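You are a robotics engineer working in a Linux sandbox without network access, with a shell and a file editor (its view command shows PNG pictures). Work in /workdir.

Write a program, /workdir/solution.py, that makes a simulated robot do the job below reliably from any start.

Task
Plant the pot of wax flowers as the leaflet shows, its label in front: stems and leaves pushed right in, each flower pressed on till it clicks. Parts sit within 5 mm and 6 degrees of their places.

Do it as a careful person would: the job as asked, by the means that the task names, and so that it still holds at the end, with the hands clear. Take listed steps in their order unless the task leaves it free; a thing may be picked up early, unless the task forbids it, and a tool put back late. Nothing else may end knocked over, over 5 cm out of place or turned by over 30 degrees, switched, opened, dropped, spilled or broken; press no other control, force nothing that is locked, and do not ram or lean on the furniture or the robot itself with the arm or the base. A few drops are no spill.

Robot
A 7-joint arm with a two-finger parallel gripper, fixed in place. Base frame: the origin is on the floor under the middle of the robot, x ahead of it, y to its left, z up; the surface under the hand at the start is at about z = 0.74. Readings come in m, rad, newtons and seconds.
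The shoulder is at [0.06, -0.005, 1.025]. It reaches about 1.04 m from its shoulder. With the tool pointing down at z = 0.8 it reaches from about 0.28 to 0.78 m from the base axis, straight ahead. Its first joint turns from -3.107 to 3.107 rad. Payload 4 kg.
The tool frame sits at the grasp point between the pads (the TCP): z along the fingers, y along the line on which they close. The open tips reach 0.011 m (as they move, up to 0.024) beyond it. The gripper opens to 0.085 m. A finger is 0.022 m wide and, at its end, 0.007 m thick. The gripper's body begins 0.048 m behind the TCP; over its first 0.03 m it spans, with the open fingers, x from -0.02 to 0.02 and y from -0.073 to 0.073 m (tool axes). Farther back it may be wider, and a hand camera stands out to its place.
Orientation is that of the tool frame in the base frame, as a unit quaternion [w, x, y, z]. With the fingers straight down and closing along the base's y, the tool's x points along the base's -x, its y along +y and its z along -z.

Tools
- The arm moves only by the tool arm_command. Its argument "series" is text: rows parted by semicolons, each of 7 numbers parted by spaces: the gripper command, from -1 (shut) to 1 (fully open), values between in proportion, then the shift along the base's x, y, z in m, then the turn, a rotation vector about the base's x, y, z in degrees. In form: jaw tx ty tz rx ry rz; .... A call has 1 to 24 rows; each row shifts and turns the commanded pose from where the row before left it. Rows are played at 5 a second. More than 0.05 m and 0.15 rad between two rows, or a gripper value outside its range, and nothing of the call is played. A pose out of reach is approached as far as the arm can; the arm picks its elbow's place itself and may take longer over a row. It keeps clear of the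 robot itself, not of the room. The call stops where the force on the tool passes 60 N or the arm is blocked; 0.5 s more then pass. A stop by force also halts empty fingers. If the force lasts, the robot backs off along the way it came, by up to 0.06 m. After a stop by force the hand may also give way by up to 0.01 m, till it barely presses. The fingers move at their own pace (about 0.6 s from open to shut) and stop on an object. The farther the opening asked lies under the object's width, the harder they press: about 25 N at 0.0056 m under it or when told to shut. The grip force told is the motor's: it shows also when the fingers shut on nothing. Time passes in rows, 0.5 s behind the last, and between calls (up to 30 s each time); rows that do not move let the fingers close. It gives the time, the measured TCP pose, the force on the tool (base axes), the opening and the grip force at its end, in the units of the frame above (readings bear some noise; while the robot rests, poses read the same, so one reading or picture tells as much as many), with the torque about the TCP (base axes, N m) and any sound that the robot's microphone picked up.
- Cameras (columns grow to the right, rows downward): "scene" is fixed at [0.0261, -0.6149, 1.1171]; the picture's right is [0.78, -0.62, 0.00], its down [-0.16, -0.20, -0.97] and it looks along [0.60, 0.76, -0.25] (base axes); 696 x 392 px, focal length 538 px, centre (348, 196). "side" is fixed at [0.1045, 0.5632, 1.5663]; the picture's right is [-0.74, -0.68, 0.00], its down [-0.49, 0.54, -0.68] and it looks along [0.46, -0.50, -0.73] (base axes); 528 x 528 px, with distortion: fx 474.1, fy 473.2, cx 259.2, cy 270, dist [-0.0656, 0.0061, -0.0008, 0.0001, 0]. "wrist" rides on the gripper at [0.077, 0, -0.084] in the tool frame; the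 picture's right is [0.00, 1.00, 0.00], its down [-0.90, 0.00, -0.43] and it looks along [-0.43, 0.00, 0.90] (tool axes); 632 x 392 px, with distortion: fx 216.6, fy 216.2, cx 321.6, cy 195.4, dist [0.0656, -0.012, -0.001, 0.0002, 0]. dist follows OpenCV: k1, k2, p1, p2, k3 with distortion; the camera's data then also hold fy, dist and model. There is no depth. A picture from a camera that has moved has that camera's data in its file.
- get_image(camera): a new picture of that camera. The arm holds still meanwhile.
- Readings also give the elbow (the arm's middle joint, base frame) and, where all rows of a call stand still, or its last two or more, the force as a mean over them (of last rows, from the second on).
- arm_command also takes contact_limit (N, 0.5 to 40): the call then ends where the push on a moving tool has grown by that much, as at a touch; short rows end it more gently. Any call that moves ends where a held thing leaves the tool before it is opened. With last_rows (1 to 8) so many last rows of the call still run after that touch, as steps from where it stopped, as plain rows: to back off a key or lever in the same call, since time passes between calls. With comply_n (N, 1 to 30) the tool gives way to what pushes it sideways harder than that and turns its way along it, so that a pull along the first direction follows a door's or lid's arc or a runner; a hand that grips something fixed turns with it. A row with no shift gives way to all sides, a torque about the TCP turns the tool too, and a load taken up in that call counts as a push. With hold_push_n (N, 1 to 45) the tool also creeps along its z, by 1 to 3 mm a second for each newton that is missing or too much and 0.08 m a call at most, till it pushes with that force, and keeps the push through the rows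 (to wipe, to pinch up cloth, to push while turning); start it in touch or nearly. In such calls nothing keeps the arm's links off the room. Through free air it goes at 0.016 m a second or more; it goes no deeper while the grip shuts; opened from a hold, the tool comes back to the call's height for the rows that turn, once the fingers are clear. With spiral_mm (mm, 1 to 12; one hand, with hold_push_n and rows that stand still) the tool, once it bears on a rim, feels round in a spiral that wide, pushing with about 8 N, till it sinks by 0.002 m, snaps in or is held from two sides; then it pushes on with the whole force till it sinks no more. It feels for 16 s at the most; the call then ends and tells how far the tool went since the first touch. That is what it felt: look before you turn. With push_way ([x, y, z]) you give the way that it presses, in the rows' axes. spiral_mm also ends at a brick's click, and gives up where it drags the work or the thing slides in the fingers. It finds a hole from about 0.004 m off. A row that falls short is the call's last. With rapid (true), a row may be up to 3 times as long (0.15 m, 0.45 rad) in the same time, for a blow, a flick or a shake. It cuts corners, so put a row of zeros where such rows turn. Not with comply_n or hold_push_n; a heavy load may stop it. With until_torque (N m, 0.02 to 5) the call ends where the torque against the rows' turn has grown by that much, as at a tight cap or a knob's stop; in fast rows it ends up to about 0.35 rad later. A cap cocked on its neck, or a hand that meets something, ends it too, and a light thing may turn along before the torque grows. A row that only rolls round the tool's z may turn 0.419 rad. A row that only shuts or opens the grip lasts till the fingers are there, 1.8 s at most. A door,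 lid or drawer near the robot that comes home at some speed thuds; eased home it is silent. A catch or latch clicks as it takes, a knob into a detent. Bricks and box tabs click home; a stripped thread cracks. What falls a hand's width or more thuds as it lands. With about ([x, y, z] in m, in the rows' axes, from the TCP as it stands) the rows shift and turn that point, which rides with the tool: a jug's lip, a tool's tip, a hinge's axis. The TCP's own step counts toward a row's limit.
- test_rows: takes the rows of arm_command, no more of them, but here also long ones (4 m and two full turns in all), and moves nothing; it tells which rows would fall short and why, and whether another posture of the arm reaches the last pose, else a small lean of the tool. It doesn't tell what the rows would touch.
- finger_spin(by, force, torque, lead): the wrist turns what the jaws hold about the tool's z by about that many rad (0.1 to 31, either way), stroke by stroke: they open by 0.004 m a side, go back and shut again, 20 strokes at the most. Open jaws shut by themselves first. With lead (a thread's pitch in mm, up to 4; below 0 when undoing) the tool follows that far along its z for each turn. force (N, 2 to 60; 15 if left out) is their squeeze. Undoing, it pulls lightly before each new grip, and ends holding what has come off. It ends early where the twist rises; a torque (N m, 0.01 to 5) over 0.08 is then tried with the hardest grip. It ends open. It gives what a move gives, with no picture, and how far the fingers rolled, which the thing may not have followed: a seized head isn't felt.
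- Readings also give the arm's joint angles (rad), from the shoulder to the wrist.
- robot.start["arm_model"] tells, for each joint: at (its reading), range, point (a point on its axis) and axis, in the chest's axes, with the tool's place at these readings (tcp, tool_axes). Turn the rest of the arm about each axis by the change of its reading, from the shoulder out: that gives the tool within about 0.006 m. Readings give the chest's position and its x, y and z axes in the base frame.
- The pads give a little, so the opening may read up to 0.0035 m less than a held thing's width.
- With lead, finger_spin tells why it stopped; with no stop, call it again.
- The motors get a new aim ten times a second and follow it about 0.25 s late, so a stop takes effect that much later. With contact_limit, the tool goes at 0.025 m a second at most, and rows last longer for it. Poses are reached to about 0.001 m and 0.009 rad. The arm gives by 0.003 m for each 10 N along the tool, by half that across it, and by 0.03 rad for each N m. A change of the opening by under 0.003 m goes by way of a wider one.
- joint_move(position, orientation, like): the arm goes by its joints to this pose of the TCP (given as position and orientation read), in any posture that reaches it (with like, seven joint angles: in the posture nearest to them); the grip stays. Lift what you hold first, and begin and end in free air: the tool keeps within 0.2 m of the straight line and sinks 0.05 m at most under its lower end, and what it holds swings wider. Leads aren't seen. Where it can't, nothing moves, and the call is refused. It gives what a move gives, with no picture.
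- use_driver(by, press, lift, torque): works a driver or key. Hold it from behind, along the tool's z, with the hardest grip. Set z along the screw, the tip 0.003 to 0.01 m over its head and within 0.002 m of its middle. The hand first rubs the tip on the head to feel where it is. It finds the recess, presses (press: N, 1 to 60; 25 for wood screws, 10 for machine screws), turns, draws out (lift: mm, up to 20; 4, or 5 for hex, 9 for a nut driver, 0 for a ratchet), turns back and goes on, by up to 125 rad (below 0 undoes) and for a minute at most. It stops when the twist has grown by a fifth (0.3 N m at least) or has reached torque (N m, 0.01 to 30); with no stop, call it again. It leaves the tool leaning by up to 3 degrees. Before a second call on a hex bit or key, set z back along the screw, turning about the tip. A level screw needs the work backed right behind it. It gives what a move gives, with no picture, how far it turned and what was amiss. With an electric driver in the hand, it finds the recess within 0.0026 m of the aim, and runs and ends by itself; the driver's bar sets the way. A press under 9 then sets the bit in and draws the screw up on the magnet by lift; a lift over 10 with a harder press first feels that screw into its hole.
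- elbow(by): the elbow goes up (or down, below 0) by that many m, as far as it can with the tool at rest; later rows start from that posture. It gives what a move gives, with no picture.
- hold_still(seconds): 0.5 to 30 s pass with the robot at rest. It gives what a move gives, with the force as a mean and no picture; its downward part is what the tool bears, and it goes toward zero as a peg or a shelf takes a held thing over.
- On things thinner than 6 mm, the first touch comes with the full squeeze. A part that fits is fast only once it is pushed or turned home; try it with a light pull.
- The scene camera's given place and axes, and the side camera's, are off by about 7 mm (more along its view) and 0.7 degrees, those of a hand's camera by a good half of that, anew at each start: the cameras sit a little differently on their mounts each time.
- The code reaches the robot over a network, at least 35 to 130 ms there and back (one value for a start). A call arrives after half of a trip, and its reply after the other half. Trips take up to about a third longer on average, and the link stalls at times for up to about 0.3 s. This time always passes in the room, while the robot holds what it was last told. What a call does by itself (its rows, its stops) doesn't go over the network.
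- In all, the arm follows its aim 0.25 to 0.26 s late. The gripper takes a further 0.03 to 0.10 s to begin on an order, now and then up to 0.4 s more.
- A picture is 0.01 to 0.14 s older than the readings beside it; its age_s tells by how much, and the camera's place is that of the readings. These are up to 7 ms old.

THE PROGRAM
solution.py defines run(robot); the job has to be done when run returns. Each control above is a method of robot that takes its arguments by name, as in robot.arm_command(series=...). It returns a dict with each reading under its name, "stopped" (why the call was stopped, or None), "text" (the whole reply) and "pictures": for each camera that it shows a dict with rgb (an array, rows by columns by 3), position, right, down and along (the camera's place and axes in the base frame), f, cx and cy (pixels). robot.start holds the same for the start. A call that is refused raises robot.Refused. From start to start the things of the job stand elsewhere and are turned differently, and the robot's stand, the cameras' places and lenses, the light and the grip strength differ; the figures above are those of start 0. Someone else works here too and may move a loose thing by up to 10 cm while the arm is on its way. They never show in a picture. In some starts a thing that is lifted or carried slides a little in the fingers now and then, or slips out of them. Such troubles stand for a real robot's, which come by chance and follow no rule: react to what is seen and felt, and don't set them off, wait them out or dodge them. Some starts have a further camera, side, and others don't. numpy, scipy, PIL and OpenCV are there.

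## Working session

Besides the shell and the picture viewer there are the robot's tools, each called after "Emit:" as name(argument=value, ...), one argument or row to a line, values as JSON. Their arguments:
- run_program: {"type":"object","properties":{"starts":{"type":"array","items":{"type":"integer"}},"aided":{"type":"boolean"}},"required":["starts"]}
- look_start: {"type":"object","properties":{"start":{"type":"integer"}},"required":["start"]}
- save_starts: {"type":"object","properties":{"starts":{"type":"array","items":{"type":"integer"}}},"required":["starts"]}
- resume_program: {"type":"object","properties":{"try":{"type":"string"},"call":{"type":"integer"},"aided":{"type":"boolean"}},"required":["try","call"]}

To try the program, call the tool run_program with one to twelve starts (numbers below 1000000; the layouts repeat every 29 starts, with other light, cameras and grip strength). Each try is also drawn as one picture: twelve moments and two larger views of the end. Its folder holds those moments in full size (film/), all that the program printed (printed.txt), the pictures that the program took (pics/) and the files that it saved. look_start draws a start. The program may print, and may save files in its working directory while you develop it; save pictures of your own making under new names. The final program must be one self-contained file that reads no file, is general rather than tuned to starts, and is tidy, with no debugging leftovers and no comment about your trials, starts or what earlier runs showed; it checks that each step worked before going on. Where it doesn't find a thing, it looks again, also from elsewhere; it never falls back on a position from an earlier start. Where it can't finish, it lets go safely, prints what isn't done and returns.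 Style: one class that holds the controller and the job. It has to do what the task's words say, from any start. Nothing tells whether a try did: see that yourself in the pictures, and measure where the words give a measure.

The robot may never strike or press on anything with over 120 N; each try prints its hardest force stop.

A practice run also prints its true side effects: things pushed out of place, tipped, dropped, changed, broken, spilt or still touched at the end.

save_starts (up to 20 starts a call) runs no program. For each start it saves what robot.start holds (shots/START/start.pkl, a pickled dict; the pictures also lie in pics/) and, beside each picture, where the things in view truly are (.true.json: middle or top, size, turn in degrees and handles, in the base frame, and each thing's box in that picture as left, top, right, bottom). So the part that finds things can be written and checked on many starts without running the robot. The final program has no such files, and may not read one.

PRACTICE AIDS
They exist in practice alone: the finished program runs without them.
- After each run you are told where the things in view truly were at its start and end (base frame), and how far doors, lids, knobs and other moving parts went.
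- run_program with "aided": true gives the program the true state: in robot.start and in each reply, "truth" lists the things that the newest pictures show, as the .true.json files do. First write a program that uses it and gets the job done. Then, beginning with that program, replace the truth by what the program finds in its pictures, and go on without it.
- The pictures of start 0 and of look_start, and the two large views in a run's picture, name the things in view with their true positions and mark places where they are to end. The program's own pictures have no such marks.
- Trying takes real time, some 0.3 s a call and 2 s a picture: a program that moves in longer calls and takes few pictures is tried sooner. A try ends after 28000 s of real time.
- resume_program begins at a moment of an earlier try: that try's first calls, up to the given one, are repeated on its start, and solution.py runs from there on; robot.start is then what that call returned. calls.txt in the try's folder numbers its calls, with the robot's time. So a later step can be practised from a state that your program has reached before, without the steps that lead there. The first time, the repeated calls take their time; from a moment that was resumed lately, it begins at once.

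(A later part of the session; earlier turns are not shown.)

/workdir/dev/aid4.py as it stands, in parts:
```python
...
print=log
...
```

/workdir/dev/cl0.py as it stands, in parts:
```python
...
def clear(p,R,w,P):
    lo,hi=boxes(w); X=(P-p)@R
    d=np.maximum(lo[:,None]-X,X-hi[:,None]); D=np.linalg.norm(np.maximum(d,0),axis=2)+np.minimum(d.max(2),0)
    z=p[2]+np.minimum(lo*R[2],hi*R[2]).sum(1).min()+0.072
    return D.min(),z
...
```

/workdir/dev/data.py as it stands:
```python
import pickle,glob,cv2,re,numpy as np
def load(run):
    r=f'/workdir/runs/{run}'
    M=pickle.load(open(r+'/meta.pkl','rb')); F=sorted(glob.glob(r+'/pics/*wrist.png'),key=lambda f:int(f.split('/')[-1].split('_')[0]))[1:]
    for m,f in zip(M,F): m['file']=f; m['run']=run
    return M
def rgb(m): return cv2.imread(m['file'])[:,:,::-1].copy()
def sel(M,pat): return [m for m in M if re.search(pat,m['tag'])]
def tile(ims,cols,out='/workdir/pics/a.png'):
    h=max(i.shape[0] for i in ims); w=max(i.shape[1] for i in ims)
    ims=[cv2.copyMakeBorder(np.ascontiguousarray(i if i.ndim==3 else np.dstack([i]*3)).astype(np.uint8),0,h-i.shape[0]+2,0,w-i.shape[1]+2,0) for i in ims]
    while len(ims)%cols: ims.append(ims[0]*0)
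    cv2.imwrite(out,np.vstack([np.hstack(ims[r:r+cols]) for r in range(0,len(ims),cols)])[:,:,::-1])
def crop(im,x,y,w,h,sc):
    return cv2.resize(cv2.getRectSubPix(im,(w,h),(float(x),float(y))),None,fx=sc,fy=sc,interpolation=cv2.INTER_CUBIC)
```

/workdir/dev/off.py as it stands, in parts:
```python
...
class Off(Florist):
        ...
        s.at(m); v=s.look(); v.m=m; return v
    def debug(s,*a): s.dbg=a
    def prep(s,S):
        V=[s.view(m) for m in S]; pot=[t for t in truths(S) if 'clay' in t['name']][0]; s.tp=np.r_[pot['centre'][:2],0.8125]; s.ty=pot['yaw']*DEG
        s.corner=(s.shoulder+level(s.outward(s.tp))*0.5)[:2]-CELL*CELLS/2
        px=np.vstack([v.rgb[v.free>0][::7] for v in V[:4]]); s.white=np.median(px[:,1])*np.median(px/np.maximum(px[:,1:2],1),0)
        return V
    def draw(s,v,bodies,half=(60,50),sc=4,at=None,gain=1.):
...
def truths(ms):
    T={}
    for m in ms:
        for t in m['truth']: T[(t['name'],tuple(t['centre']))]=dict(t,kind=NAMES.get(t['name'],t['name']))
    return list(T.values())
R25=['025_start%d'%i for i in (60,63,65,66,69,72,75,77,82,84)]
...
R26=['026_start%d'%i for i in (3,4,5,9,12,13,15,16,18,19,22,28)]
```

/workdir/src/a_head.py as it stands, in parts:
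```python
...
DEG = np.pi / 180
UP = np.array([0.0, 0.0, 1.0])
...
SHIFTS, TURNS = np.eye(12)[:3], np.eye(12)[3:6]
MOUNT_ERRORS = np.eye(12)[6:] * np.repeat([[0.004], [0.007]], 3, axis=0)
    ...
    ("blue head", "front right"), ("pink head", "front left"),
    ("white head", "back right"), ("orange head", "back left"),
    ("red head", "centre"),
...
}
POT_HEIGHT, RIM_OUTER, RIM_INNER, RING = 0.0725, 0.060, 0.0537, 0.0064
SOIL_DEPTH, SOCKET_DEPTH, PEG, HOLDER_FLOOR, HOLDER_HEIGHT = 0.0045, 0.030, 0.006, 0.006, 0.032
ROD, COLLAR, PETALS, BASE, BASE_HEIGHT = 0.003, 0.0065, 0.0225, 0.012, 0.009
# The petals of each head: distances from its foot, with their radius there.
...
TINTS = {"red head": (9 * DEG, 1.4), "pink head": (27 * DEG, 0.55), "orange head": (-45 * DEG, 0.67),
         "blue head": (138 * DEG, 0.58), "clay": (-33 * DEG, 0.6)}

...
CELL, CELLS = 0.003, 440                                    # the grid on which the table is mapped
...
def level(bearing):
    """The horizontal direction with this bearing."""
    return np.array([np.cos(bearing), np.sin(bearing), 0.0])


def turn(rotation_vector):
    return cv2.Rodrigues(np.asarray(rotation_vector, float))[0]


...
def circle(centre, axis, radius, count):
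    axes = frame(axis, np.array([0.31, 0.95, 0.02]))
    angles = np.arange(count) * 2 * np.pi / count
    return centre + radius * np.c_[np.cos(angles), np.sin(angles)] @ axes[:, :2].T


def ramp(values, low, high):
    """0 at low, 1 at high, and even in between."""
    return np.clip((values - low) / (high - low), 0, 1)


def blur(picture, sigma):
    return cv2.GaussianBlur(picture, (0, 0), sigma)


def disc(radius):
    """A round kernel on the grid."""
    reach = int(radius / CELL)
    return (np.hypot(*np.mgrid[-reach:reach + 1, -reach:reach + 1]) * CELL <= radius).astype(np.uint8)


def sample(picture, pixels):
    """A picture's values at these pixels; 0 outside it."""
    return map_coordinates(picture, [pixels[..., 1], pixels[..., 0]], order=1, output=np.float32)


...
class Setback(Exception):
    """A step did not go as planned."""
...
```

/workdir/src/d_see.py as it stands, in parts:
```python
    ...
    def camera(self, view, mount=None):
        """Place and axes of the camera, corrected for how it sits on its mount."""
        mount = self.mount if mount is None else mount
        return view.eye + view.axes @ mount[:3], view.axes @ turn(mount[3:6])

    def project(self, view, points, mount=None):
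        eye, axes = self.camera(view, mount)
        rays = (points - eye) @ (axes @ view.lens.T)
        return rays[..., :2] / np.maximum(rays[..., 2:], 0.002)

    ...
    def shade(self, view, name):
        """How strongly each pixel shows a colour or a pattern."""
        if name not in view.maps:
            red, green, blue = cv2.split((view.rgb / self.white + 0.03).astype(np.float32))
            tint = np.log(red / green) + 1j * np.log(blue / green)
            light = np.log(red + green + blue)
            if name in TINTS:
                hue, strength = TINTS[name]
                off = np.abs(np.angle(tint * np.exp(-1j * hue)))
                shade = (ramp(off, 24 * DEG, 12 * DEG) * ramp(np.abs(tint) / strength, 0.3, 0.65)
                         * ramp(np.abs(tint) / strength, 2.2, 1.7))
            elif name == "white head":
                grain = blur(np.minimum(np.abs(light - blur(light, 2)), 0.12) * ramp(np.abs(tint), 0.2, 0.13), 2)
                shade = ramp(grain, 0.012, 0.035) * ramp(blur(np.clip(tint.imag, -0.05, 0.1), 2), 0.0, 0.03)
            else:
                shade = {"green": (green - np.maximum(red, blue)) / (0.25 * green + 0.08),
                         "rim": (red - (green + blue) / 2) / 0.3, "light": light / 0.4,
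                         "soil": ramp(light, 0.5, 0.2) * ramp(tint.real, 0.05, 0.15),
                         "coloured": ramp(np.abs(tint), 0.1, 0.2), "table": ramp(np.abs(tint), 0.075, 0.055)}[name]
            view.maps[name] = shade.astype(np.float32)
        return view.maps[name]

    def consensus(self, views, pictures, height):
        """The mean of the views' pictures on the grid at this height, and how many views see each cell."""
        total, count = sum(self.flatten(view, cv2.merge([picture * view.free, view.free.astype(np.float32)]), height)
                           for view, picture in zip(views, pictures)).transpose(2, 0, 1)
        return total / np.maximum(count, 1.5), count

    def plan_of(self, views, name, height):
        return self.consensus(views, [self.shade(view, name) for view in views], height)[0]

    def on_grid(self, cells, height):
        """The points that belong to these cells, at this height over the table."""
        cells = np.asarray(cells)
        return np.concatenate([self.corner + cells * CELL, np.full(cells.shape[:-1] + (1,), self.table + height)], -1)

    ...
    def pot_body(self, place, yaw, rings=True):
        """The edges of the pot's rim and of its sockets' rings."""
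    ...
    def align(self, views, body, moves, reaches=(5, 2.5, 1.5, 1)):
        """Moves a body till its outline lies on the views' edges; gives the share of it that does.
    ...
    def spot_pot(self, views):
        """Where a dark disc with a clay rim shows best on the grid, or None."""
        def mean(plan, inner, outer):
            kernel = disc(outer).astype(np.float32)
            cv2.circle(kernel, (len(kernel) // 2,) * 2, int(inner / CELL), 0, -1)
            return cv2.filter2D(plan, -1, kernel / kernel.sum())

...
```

View /workdir/pics/a.png

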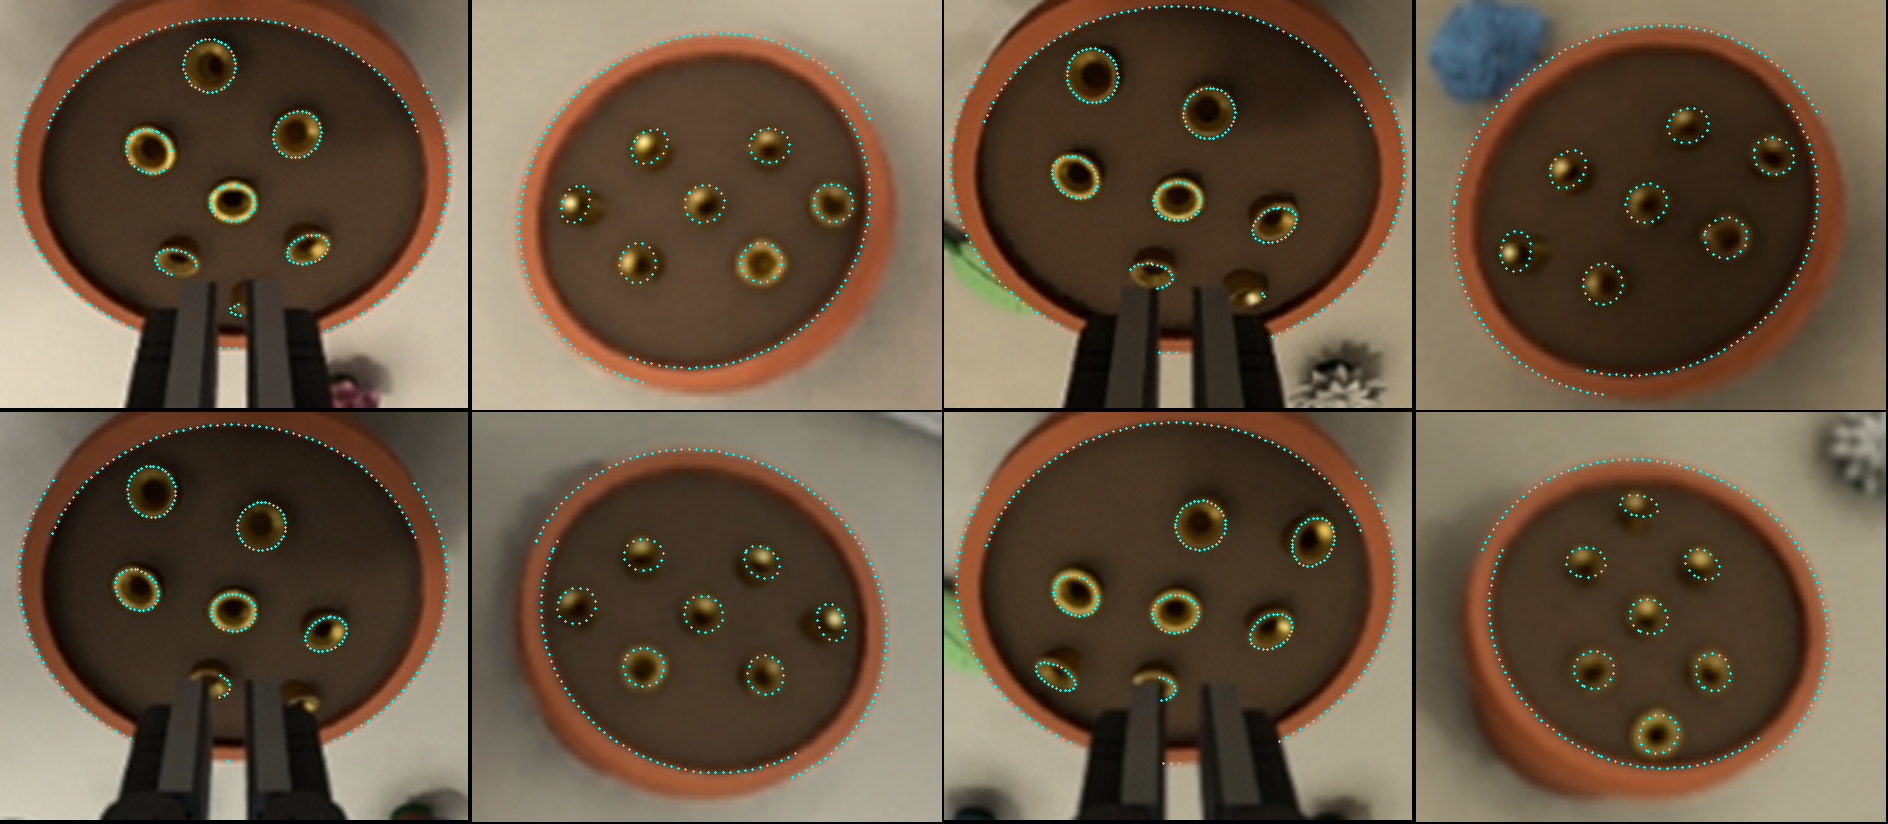

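```bash
cd /workdir; cat >> src/d_see.py <<'E'

    def label_score(self, views, place, yaw):
        """Above 0 if the label is on the side that this yaw takes for the front, below if opposite."""
        score = 0.0
        for view, side in product(views, (1, -1)):
            outward = np.array([side * level(yaw + bearing * DEG) for bearing in range(-105, -74, 6)] * 3)
            wall = place + outward * 0.049 - np.outer(np.repeat([0.038, 0.045, 0.052], 6), UP)
            rays, pixels = self.camera(view)[0] - wall, self.project(view, wall)
            shown = ((rays * outward).sum(1) > 0.65 * rays[:, 2]) & (sample(view.free, pixels) > 0.99)
            score += side * (shown * (0.5 - sample(self.shade(view, "coloured"), pixels))).mean()
        return score

    # ------------------------------------------------------- finding things on the table

    def map_leaflet(self, views):
        """The sloping leaflet as spheres, found by its print."""
        plan, found = ramp(self.plan_of(views, "white head", 0.008), 0.1, 0.5), []
        width, rows = int(LEAFLET[0] / CELL), 14
        for bearing in self.outward(self.pot) + np.arange(-40, 41, 2) * DEG:
            mapping = cv2.getRotationMatrix2D((CELLS / 2, CELLS / 2), -bearing / DEG, 1)
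            turned = cv2.warpAffine(plan, mapping, plan.shape)
            inside = cv2.blur(turned, (width, rows), anchor=(width // 2, 0))
            around = cv2.blur(turned, (width + 24, 2 * rows), anchor=(width // 2 + 12, rows))
            score = 2 * (inside - around)
            row, column = np.unravel_index(score.argmax(), score.shape)
            found.append((score.max(), bearing, (cv2.invertAffineTransform(mapping) @ [column, row, 1])[::-1]))
        score, bearing, cell = max(found, key=lambda candidate: candidate[0])
        self.debug("leaflet", score, bearing, self.on_grid(cell, 0))
        if score < 0.3:
            return np.empty((0, 4))
        across, back = np.mgrid[-0.5:0.5:36j, 0:1:28j].reshape(2, -1, 1)
        sheet = (self.on_grid(cell, 0) + across * LEAFLET[0] * level(bearing + np.pi / 2)
                 + (0.008 + back * LEAFLET[1]) * level(bearing) + back * LEAFLET[2] * UP)
        return np.c_[sheet, np.full(len(sheet), 0.007)]

    def map_blocks(self, views):
        """The holder and the boxes as spheres: wide coloured things that all views agree on."""
        blocks = []
        for height in (HOLDER_HEIGHT, BOX_HEIGHT):
            solid = self.plan_of(views, "coloured", height) > 0.8
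            solid &= np.linalg.norm(self.on_grid(np.dstack(np.mgrid[:CELLS, :CELLS]), 0)[..., :2] - self.pot[:2], axis=2) > 0.062
            solid = cv2.morphologyEx(solid.astype(np.uint8), cv2.MORPH_OPEN, disc(0.036))
            solid = cv2.dilate(solid, disc(0.015)) & (self.plan_of(views, "coloured", height) > 0.8)
            walls = np.argwhere(solid > cv2.erode(solid, disc(CELL)))[::2]
            blocks.append(self.on_grid(np.argwhere(solid[::4, ::4]) * 4, height - 0.006))
            blocks += [self.on_grid(walls, lower) for lower in np.arange(height - 0.006, 0, -0.018)]
        blocks = np.vstack(blocks)
        blocks = blocks[np.linalg.norm(blocks - self.pot, axis=1) < 0.75]
        return np.c_[blocks, np.full(len(blocks), 0.006)]
E
python3 - <<'E'
s=open('/workdir/src/a_head.py').read()
s=s.replace('ROD, COLLAR,','BOX_HEIGHT, LEAFLET = 0.09, (0.42, 0.193, 0.265)            # the leaflet\'s width, depth and height\nROD, COLLAR,',1)
open('/workdir/src/a_head.py','w').write(s)
E
cat > /tmp/v.py <<'E'
exec(open('dev/off.py').read())
ims=[]
for r in R26+R25[6:]:
    t0=time.time(); M=load(r); S=sel(M,'^survey'); s=Off(); V=s.prep(S)
    b=s.pot_body(s.spot_pot(V),0,False); a=s.align(V,b,[*SHIFTS*0.005,*MOUNT_ERRORS]); s.pot=b.place
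    C=[s.view(m) for m in sel(M,'cal')[:4]]
    L=s.map_leaflet(V); _,sc,be,fr=s.dbg; B=s.map_blocks(V)
    t=[t for t in truths(S) if 'leaflet' in t['name']][0]; d=level((t['yaw']+90)*DEG); e=(fr-(t['centre']-d*t['size'][1]/2))*1000
    print(r[4:],'label %.2f %.2f'%(s.label_score(V,s.pot,s.ty),s.label_score(C,s.pot,s.ty)),'leaflet %.2f yaw %.0f back %.0f side %.0f'%(sc,be/DEG-t['yaw']-90,e@d,np.cross(d,e)[2]),t['size'],len(B),'%.1fs'%(time.time()-t0))
    im=np.dstack([s.consensus(V,[v.rgb[...,k].copy() for v in V],0.0)[0] for k in range(3)]).clip(0,255).astype(np.uint8).copy()
    for p in np.vstack([L,B]):
        c=((p[:2]-s.corner)/CELL).round().astype(int)
        if (c>=0).all() and (c<CELLS).all(): im[c[0],c[1]]=(255,0,0) if p[2]>0.78 else (0,0,255)
    for t in truths(S):
        if t['size'][0]>0.13: cv2.polylines(im,[np.array([((np.array(t['centre'])+turn(UP*t['yaw']*DEG)@(np.array([a,b,0])*t['size']/2))[:2]-s.corner)[::-1]/CELL for a,b in((1,1),(1,-1),(-1,-1),(-1,1))]).round().astype(np.int32)],True,(255,255,0))
    ims.append(im[::-1,::-1][:300])
tile(ims,4)
E
python3 -W ignore /tmp/v.py 2>&1 | head -30
```

```text
start3 label 0.67 0.00 leaflet 0.92 yaw -1 back -5 side 3 [0.42, 0.193, 0.265] 4795 0.7s
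start4 label 0.40 0.00 leaflet 0.89 yaw 0 back -1 side -2 [0.42, 0.193, 0.265] 3936 0.7s
start5 label 0.10 0.00 leaflet 0.93 yaw 1 back -6 side -2 [0.42, 0.193, 0.265] 4752 0.7s
start9 label 1.39 0.00 leaflet 0.87 yaw -1 back -4 side 4 [0.42, 0.193, 0.265] 3634 0.7s
start12 label 1.07 0.00 leaflet 0.93 yaw -1 back -5 side 1 [0.42, 0.193, 0.265] 3824 0.7s
start13 label 1.09 0.00 leaflet 0.36 yaw 0 back -760 side -62 [0.42, 0.193, 0.265] 3371 0.7s
start15 label 0.94 0.00 leaflet 0.95 yaw -0 back -5 side 2 [0.42, 0.193, 0.265] 4168 0.7s
start16 label 1.34 0.00 leaflet 0.89 yaw -1 back 1 side 0 [0.42, 0.193, 0.265] 3926 0.7s
start18 label 0.63 0.00 leaflet 0.80 yaw -2 back -1 side -1 [0.42, 0.193, 0.265] 1971 0.6s
start19 label 1.72 0.00 leaflet 0.92 yaw -1 back -3 side -1 [0.42, 0.193, 0.265] 4200 0.6s
start22 label 0.76 0.00 leaflet 0.94 yaw -0 back -0 side -1 [0.42, 0.193, 0.265] 3292 0.6s
start28 label 1.88 0.00 leaflet 0.85 yaw 2 back -2 side -5 [0.42, 0.193, 0.265] 4827 0.6s
start75 label 0.11 0.00 leaflet 0.94 yaw 0 back -3 side -3 [0.42, 0.193, 0.265] 3647 0.5s
start77 label 0.08 0.00 leaflet 0.95 yaw -1 back -3 side 2 [0.42, 0.193, 0.265] 3915 0.6s
start82 label 0.83 0.00 leaflet 0.90 yaw -1 back 0 side 1 [0.42, 0.193, 0.265] 2380 0.6s
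start84 label 0.12 0.00 leaflet 0.93 yaw -1 back -2 side 2 [0.42, 0.193, 0.265] 3417 0.6s
```

View /workdir/pics/a.png

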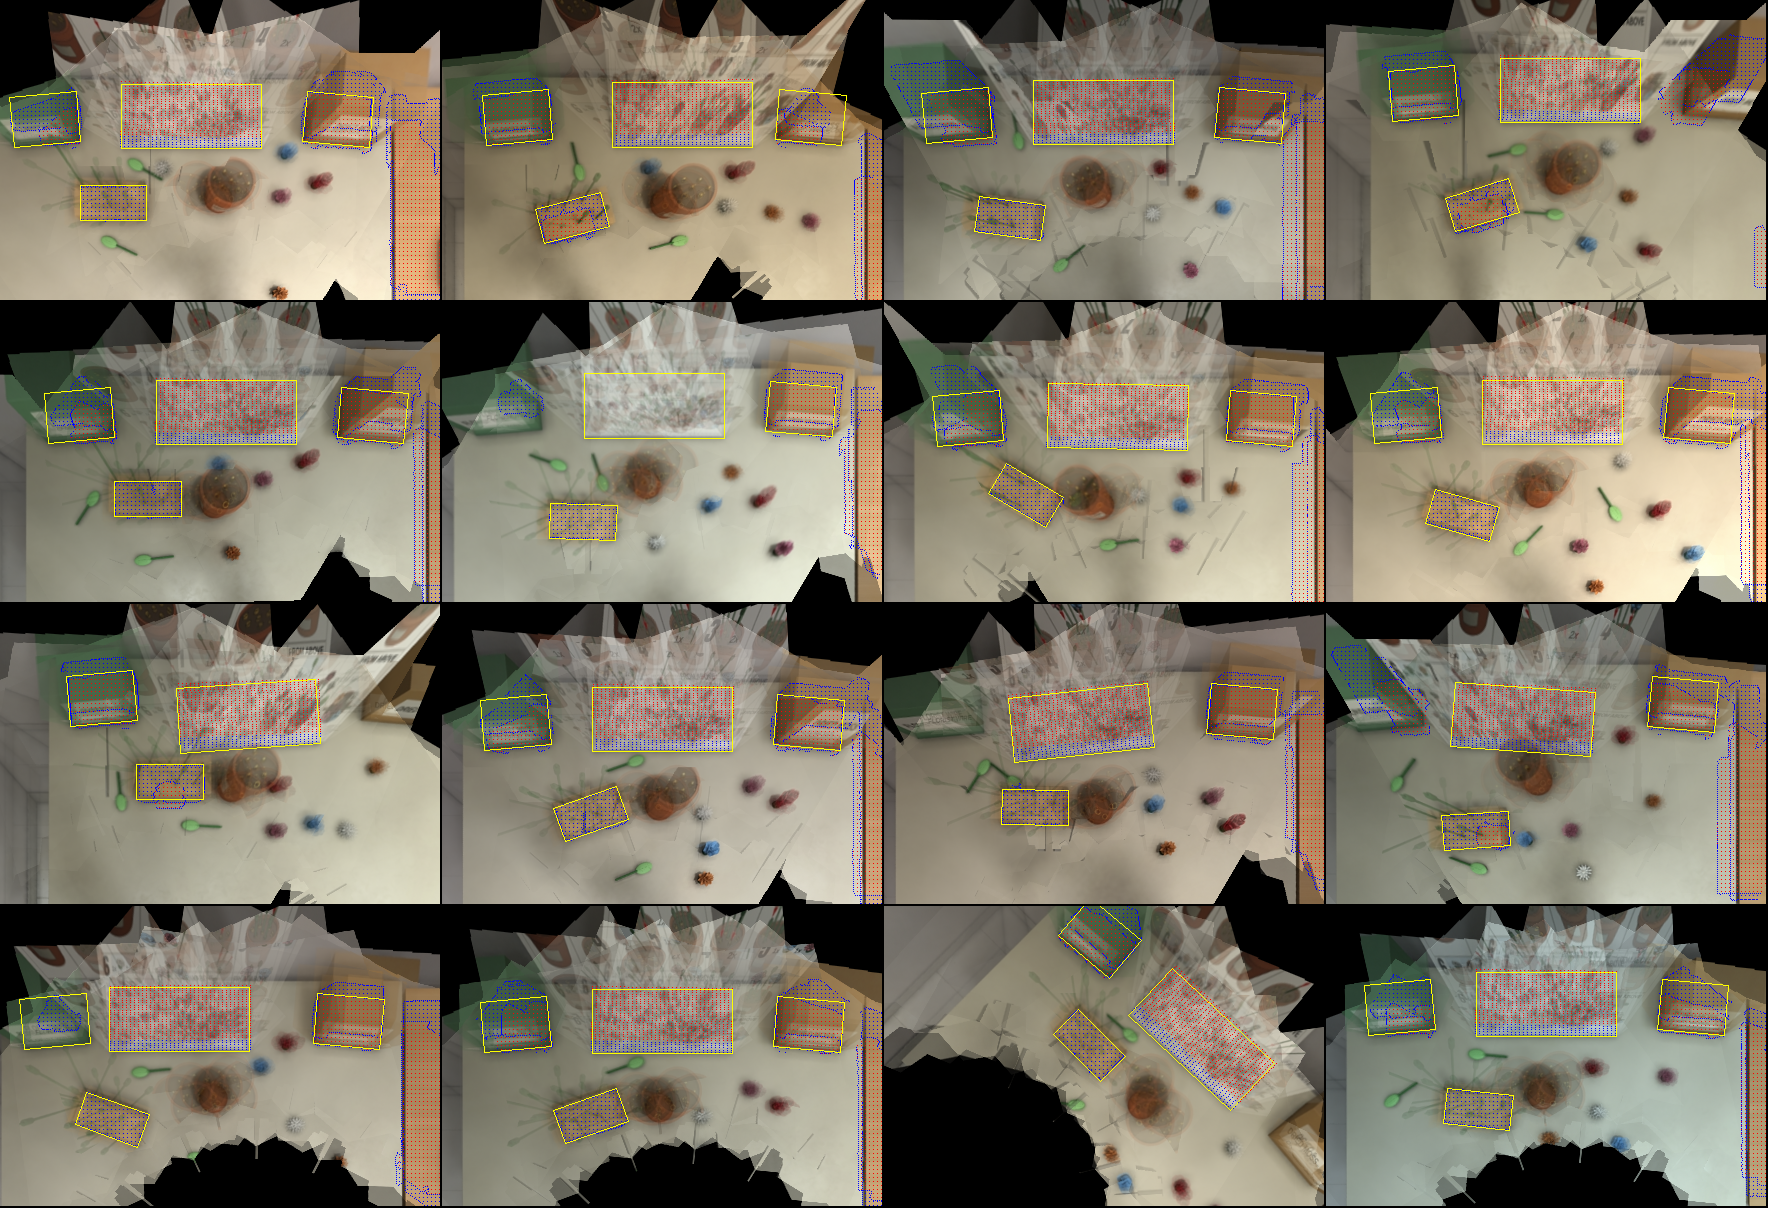

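```bash
cd /workdir; python3 - <<'E'
s=open('/workdir/src/d_see.py').read()
s=s[:s.index("    def map_leaflet")]
s+='''    def orient(self, views, bearing):
        """Centres the grid on a bearing and takes the table's colour there as neutral."""
        middle = np.r_[self.shoulder[:2], self.table] + 0.5 * level(bearing)
        self.corner = middle[:2] - CELL * CELLS / 2
        points = np.vstack([circle(middle, UP, radius, 150) for radius in (0.05, 0.1, 0.15, 0.2)])
        colours = np.vstack([np.column_stack([sample(layer, self.project(view, points))
                                              for layer in (*cv2.split(view.rgb), view.free)]) for view in views])
        colours = colours[colours[:, 3] > 0.99, :3] + 1
        self.white = np.median(colours[:, 1]) * np.median(colours / colours[:, 1:2], axis=0)
        for view in views:
            view.maps.clear()

    def rectangle(self, plan, depth, width, bearings, behind):
        """The rectangle that stands out best in a plan: its score, its bearing, the middle of its near side."""
        rows, columns, found = int(depth / CELL), int(width / CELL), []
        for bearing in bearings:
            mapping = cv2.getRotationMatrix2D((CELLS / 2, CELLS / 2), -bearing / DEG, 1)
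            turned = cv2.warpAffine(plan, mapping, plan.shape)
            inside, whole = (cv2.boxFilter(turned, -1, (columns + 2 * rim, rows + rim + rim * behind),
                                           anchor=(columns // 2 + rim, rim), normalize=False) for rim in (0, 10))
            rim_area = (columns + 20) * (rows + 10 + 10 * behind) - rows * columns
            score = inside / (rows * columns) - (whole - inside) / rim_area
            row, column = np.unravel_index(score.argmax(), score.shape)
            cell = (cv2.invertAffineTransform(mapping) @ [column, row - 0.5, 1])[::-1]
            found.append((score.max(), bearing, self.on_grid(cell, 0)))
        return max(found, key=lambda candidate: candidate[0])

    def map_furniture(self, views):
        """Finds the leaflet, the holder and the boxes, and where the table is bare."""
        def sheet(corner, sides, counts):
            shares = np.mgrid[0:1:counts[0] * 1j, 0:1:counts[1] * 1j].reshape(2, -1).T
            return corner + shares @ np.array(sides)

        width, depth, height = LEAFLET
        score, bearing, front = self.rectangle(ramp(self.plan_of(views, "print", 0.008), 0.1, 0.5), 0.042, width,
                                               self.outward(self.pot) + np.arange(-40, 41, 2) * DEG, behind=False)
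        self.debug("leaflet", score, bearing, front)
        side = level(bearing + np.pi / 2) * width
        leaflet = sheet(front + 0.006 * level(bearing) - side / 2, [side, depth * level(bearing) + height * UP], (36, 28))

        width, depth, height = HOLDER
        score = min(score, (found := self.rectangle(self.plan_of(views, "wood", height), depth, width,
                                                    np.arange(0, 180, 3) * DEG, behind=True))[0])
        self.debug("holder", *found)
        if score < 0.35:
            raise Setback("the leaflet and the stem holder were not both seen")
        side, back = level(found[1] + np.pi / 2) * (width - 0.01), level(found[1]) * (depth - 0.01)
        holder = sheet(found[2] + 0.005 * level(found[1]) - side / 2 + (height - 0.006) * UP, [side, back], (18, 10))

        cells = np.dstack(np.mgrid[:CELLS, :CELLS])
        known = cKDTree(np.vstack([holder, circle(self.pot, UP, 0.05, 20)])[:, :2])
        boxes = self.plan_of(views, "coloured", BOX_HEIGHT) > 0.75
        boxes[boxes] = known.query(self.on_grid(cells[boxes], 0)[:, :2])[0] > 0.05
        boxes = cv2.morphologyEx(boxes.astype(np.uint8), cv2.MORPH_OPEN, disc(0.03))
        walls = np.argwhere(boxes > cv2.erode(boxes, disc(CELL)))[::3]
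        solids = np.vstack([leaflet, holder, holder - 0.016 * UP, self.on_grid(np.argwhere(boxes[::4, ::4]) * 4, BOX_HEIGHT - 0.006)]
                           + [self.on_grid(walls, lower) for lower in np.arange(BOX_HEIGHT - 0.006, 0, -0.018)])
        self.furniture = np.c_[solids, np.full(len(solids), 0.006)]
        self.leaflet = leaflet
        bare = cv2.erode((self.plan_of(views, "table", 0) > 0.6).astype(np.uint8), disc(0.045))
        self.bare = self.on_grid(np.argwhere(bare[::5, ::5]) * 5, 0)
'''
s=s.replace('''            elif name == "white head":
                grain = blur(np.minimum(np.abs(light - blur(light, 2)), 0.12) * ramp(np.abs(tint), 0.2, 0.13), 2)
                shade = ramp(grain, 0.012, 0.035) * ramp(blur(np.clip(tint.imag, -0.05, 0.1), 2), 0.0, 0.03)
''','''            elif name in ("white head", "print"):
                grain = blur(np.minimum(np.abs(light - blur(light, 2)), 0.12) * ramp(np.abs(tint), 0.2, 0.13), 2)
                shade = ramp(grain, 0.012, 0.035) * ramp(blur(np.clip(tint.imag, -0.05, 0.1), 2), -0.01, 0.02)
''')
open('/workdir/src/d_see.py','w').write(s)
s=open('/workdir/src/a_head.py').read()
s=s.replace('''BOX_HEIGHT, LEAFLET = 0.09, (0.42, 0.193, 0.265)            # the leaflet's width, depth and height''','''LEAFLET, HOLDER, BOX_HEIGHT = (0.42, 0.193, 0.265), (0.2, 0.105, 0.032), 0.09    # width, depth, height''')
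s=s.replace('"clay": (-33 * DEG, 0.6)}','"clay": (-33 * DEG, 0.6), "wood": (-59 * DEG, 0.3)}').replace('POT_HEIGHT, RIM_OUTER, RIM_INNER, RING = 0.0725','POT_HEIGHT, RIM_OUTER, RIM_INNER, RING = 0.0733')
s=s.replace("SOIL_DEPTH, SOCKET_DEPTH, PEG, HOLDER_FLOOR, HOLDER_HEIGHT = 0.0045, 0.030, 0.006, 0.006, 0.032","SOIL_DEPTH, SOCKET_DEPTH, PEG, HOLDER_FLOOR = 0.0053, 0.0305, 0.006, 0.006")
open('/workdir/src/a_head.py','w').write(s)
s=open('/workdir/dev/off.py').read()
a=s.index("        s.corner=("); b=s.index("        return V")
s=s[:a]+"        s.orient(V,s.outward(s.tp))\n"+s[b:]
s=s.replace("def debug(s,*a): s.dbg=a","D={}\n    def debug(s,*a): s.dbg=a; s.D[a[0]]=a[1:]").replace('0.8125','0.8133')
open('/workdir/dev/off.py','w').write(s)
E
cat > /tmp/v.py <<'E'
exec(open('dev/off.py').read())
ims=[]
for r in R26+R25[6:]:
    t0=time.time(); M=load(r); S=sel(M,'^survey' if '026' in r else 'resurvey'); s=Off(); V=s.prep(S)
    b=s.pot_body(s.spot_pot(V),0,False); a=s.align(V,b,[*SHIFTS*0.005,*MOUNT_ERRORS]); s.pot=b.place
    s.map_furniture(V); sc,be,fr=s.D['leaflet']
    t=[t for t in truths(S) if 'leaflet' in t['name']][0]; d=level((t['yaw']+90)*DEG); e=(fr-(t['centre']-d*t['size'][1]/2))*1000
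    h=[t for t in truths(S) if 'holder' in t['name']][0]; H=s.D['holder']
    print(r[4:],'leaflet %.2f yaw %.0f back %.0f side %.0f'%(sc,be/DEG-t['yaw']-90,e@d,np.cross(d,e)[2]),'holder %.2f'%H[0],((H[2]+level(H[1])*0.0525-h['centre'])[:2]*1000).round(),(H[1]/DEG-h['yaw'])%180-90,len(s.furniture),'%.1fs'%(time.time()-t0))
    im=np.dstack([s.consensus(V,[v.rgb[...,k].copy() for v in V],0.0)[0] for k in range(3)]).clip(0,255).astype(np.uint8).copy()
    for p in np.vstack([s.furniture[:,:3],s.bare]):
        c=((p[:2]-s.corner)/CELL).round().astype(int)
        if (c>=0).all() and (c<CELLS).all(): im[c[0],c[1]]=(255,0,0) if p[2]>0.78 else (0,0,255) if p[2]!=0.74 else (0,0,0)
    for t in truths(S):
        if t['size'][0]>0.13: cv2.polylines(im,[np.array([((np.array(t['centre'])+turn(UP*t['yaw']*DEG)@(np.array([a,b,0])*t['size']/2))[:2]-s.corner)[::-1]/CELL for a,b in((1,1),(1,-1),(-1,-1),(-1,1))]).round().astype(np.int32)],True,(255,255,0))
    ims.append(im[::-1,::-1][30:400])
tile(ims,4)
E
python3 -W ignore /tmp/v.py 2>&1 | head -30
```

```text
start3 leaflet 0.81 yaw -1 back -12 side 3 holder 0.75 [-3. -0.] 0.0 3203 1.0s
start4 leaflet 0.81 yaw 0 back -11 side 1 holder 0.78 [-5. -0.] 0.0 2779 0.9s
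start5 leaflet 0.83 yaw 1 back -13 side -2 holder 0.71 [-2. -4.] -1.0 3314 0.9s
start9 leaflet 0.81 yaw -1 back -15 side 7 holder 0.79 [-7.  2.] 1.0 2560 0.9s
start12 leaflet 0.80 yaw -1 back -12 side 14 holder 0.76 [-4.  1.] 0.0 2833 0.9s
start13 leaflet 0.82 yaw 0 back -5 side 1 holder 0.74 [ 2. -1.] -1.0 2829 0.8s
start15 leaflet 0.84 yaw -0 back -13 side 2 holder 0.70 [-0. -0.] 1.0 3113 0.8s
start16 leaflet 0.79 yaw -1 back -7 side 3 holder 0.67 [-1. -2.] 1.0 2909 0.8s
start18 leaflet 0.83 yaw -2 back -11 side 2 holder 0.68 [-4.  2.] 0.0 1924 0.8s
start19 leaflet 0.83 yaw -1 back -11 side 3 holder 0.71 [-3. -1.] -1.0 3046 0.8s
start22 leaflet 0.85 yaw -0 back -8 side -0 holder 0.71 [1. 2.] 1.0 2778 0.7s
start28 leaflet 0.77 yaw 2 back -10 side -5 holder 0.69 [-4.  1.] -1.0 3161 0.7s
start75 leaflet 0.82 yaw 0 back -8 side 7 holder 0.81 [ 0. -0.] -1.0 2893 0.6s
start77 leaflet 0.82 yaw -1 back -11 side 8 holder 0.79 [ 0. -0.] 0.0 2946 0.6s
start82 leaflet 0.82 yaw -1 back -8 side 5 holder 0.77 [ 0. -1.] 0.0 2319 0.6s
start84 leaflet 0.85 yaw -1 back -13 side 8 holder 0.76 [0. 0.] 0.0 2660 0.6s
```

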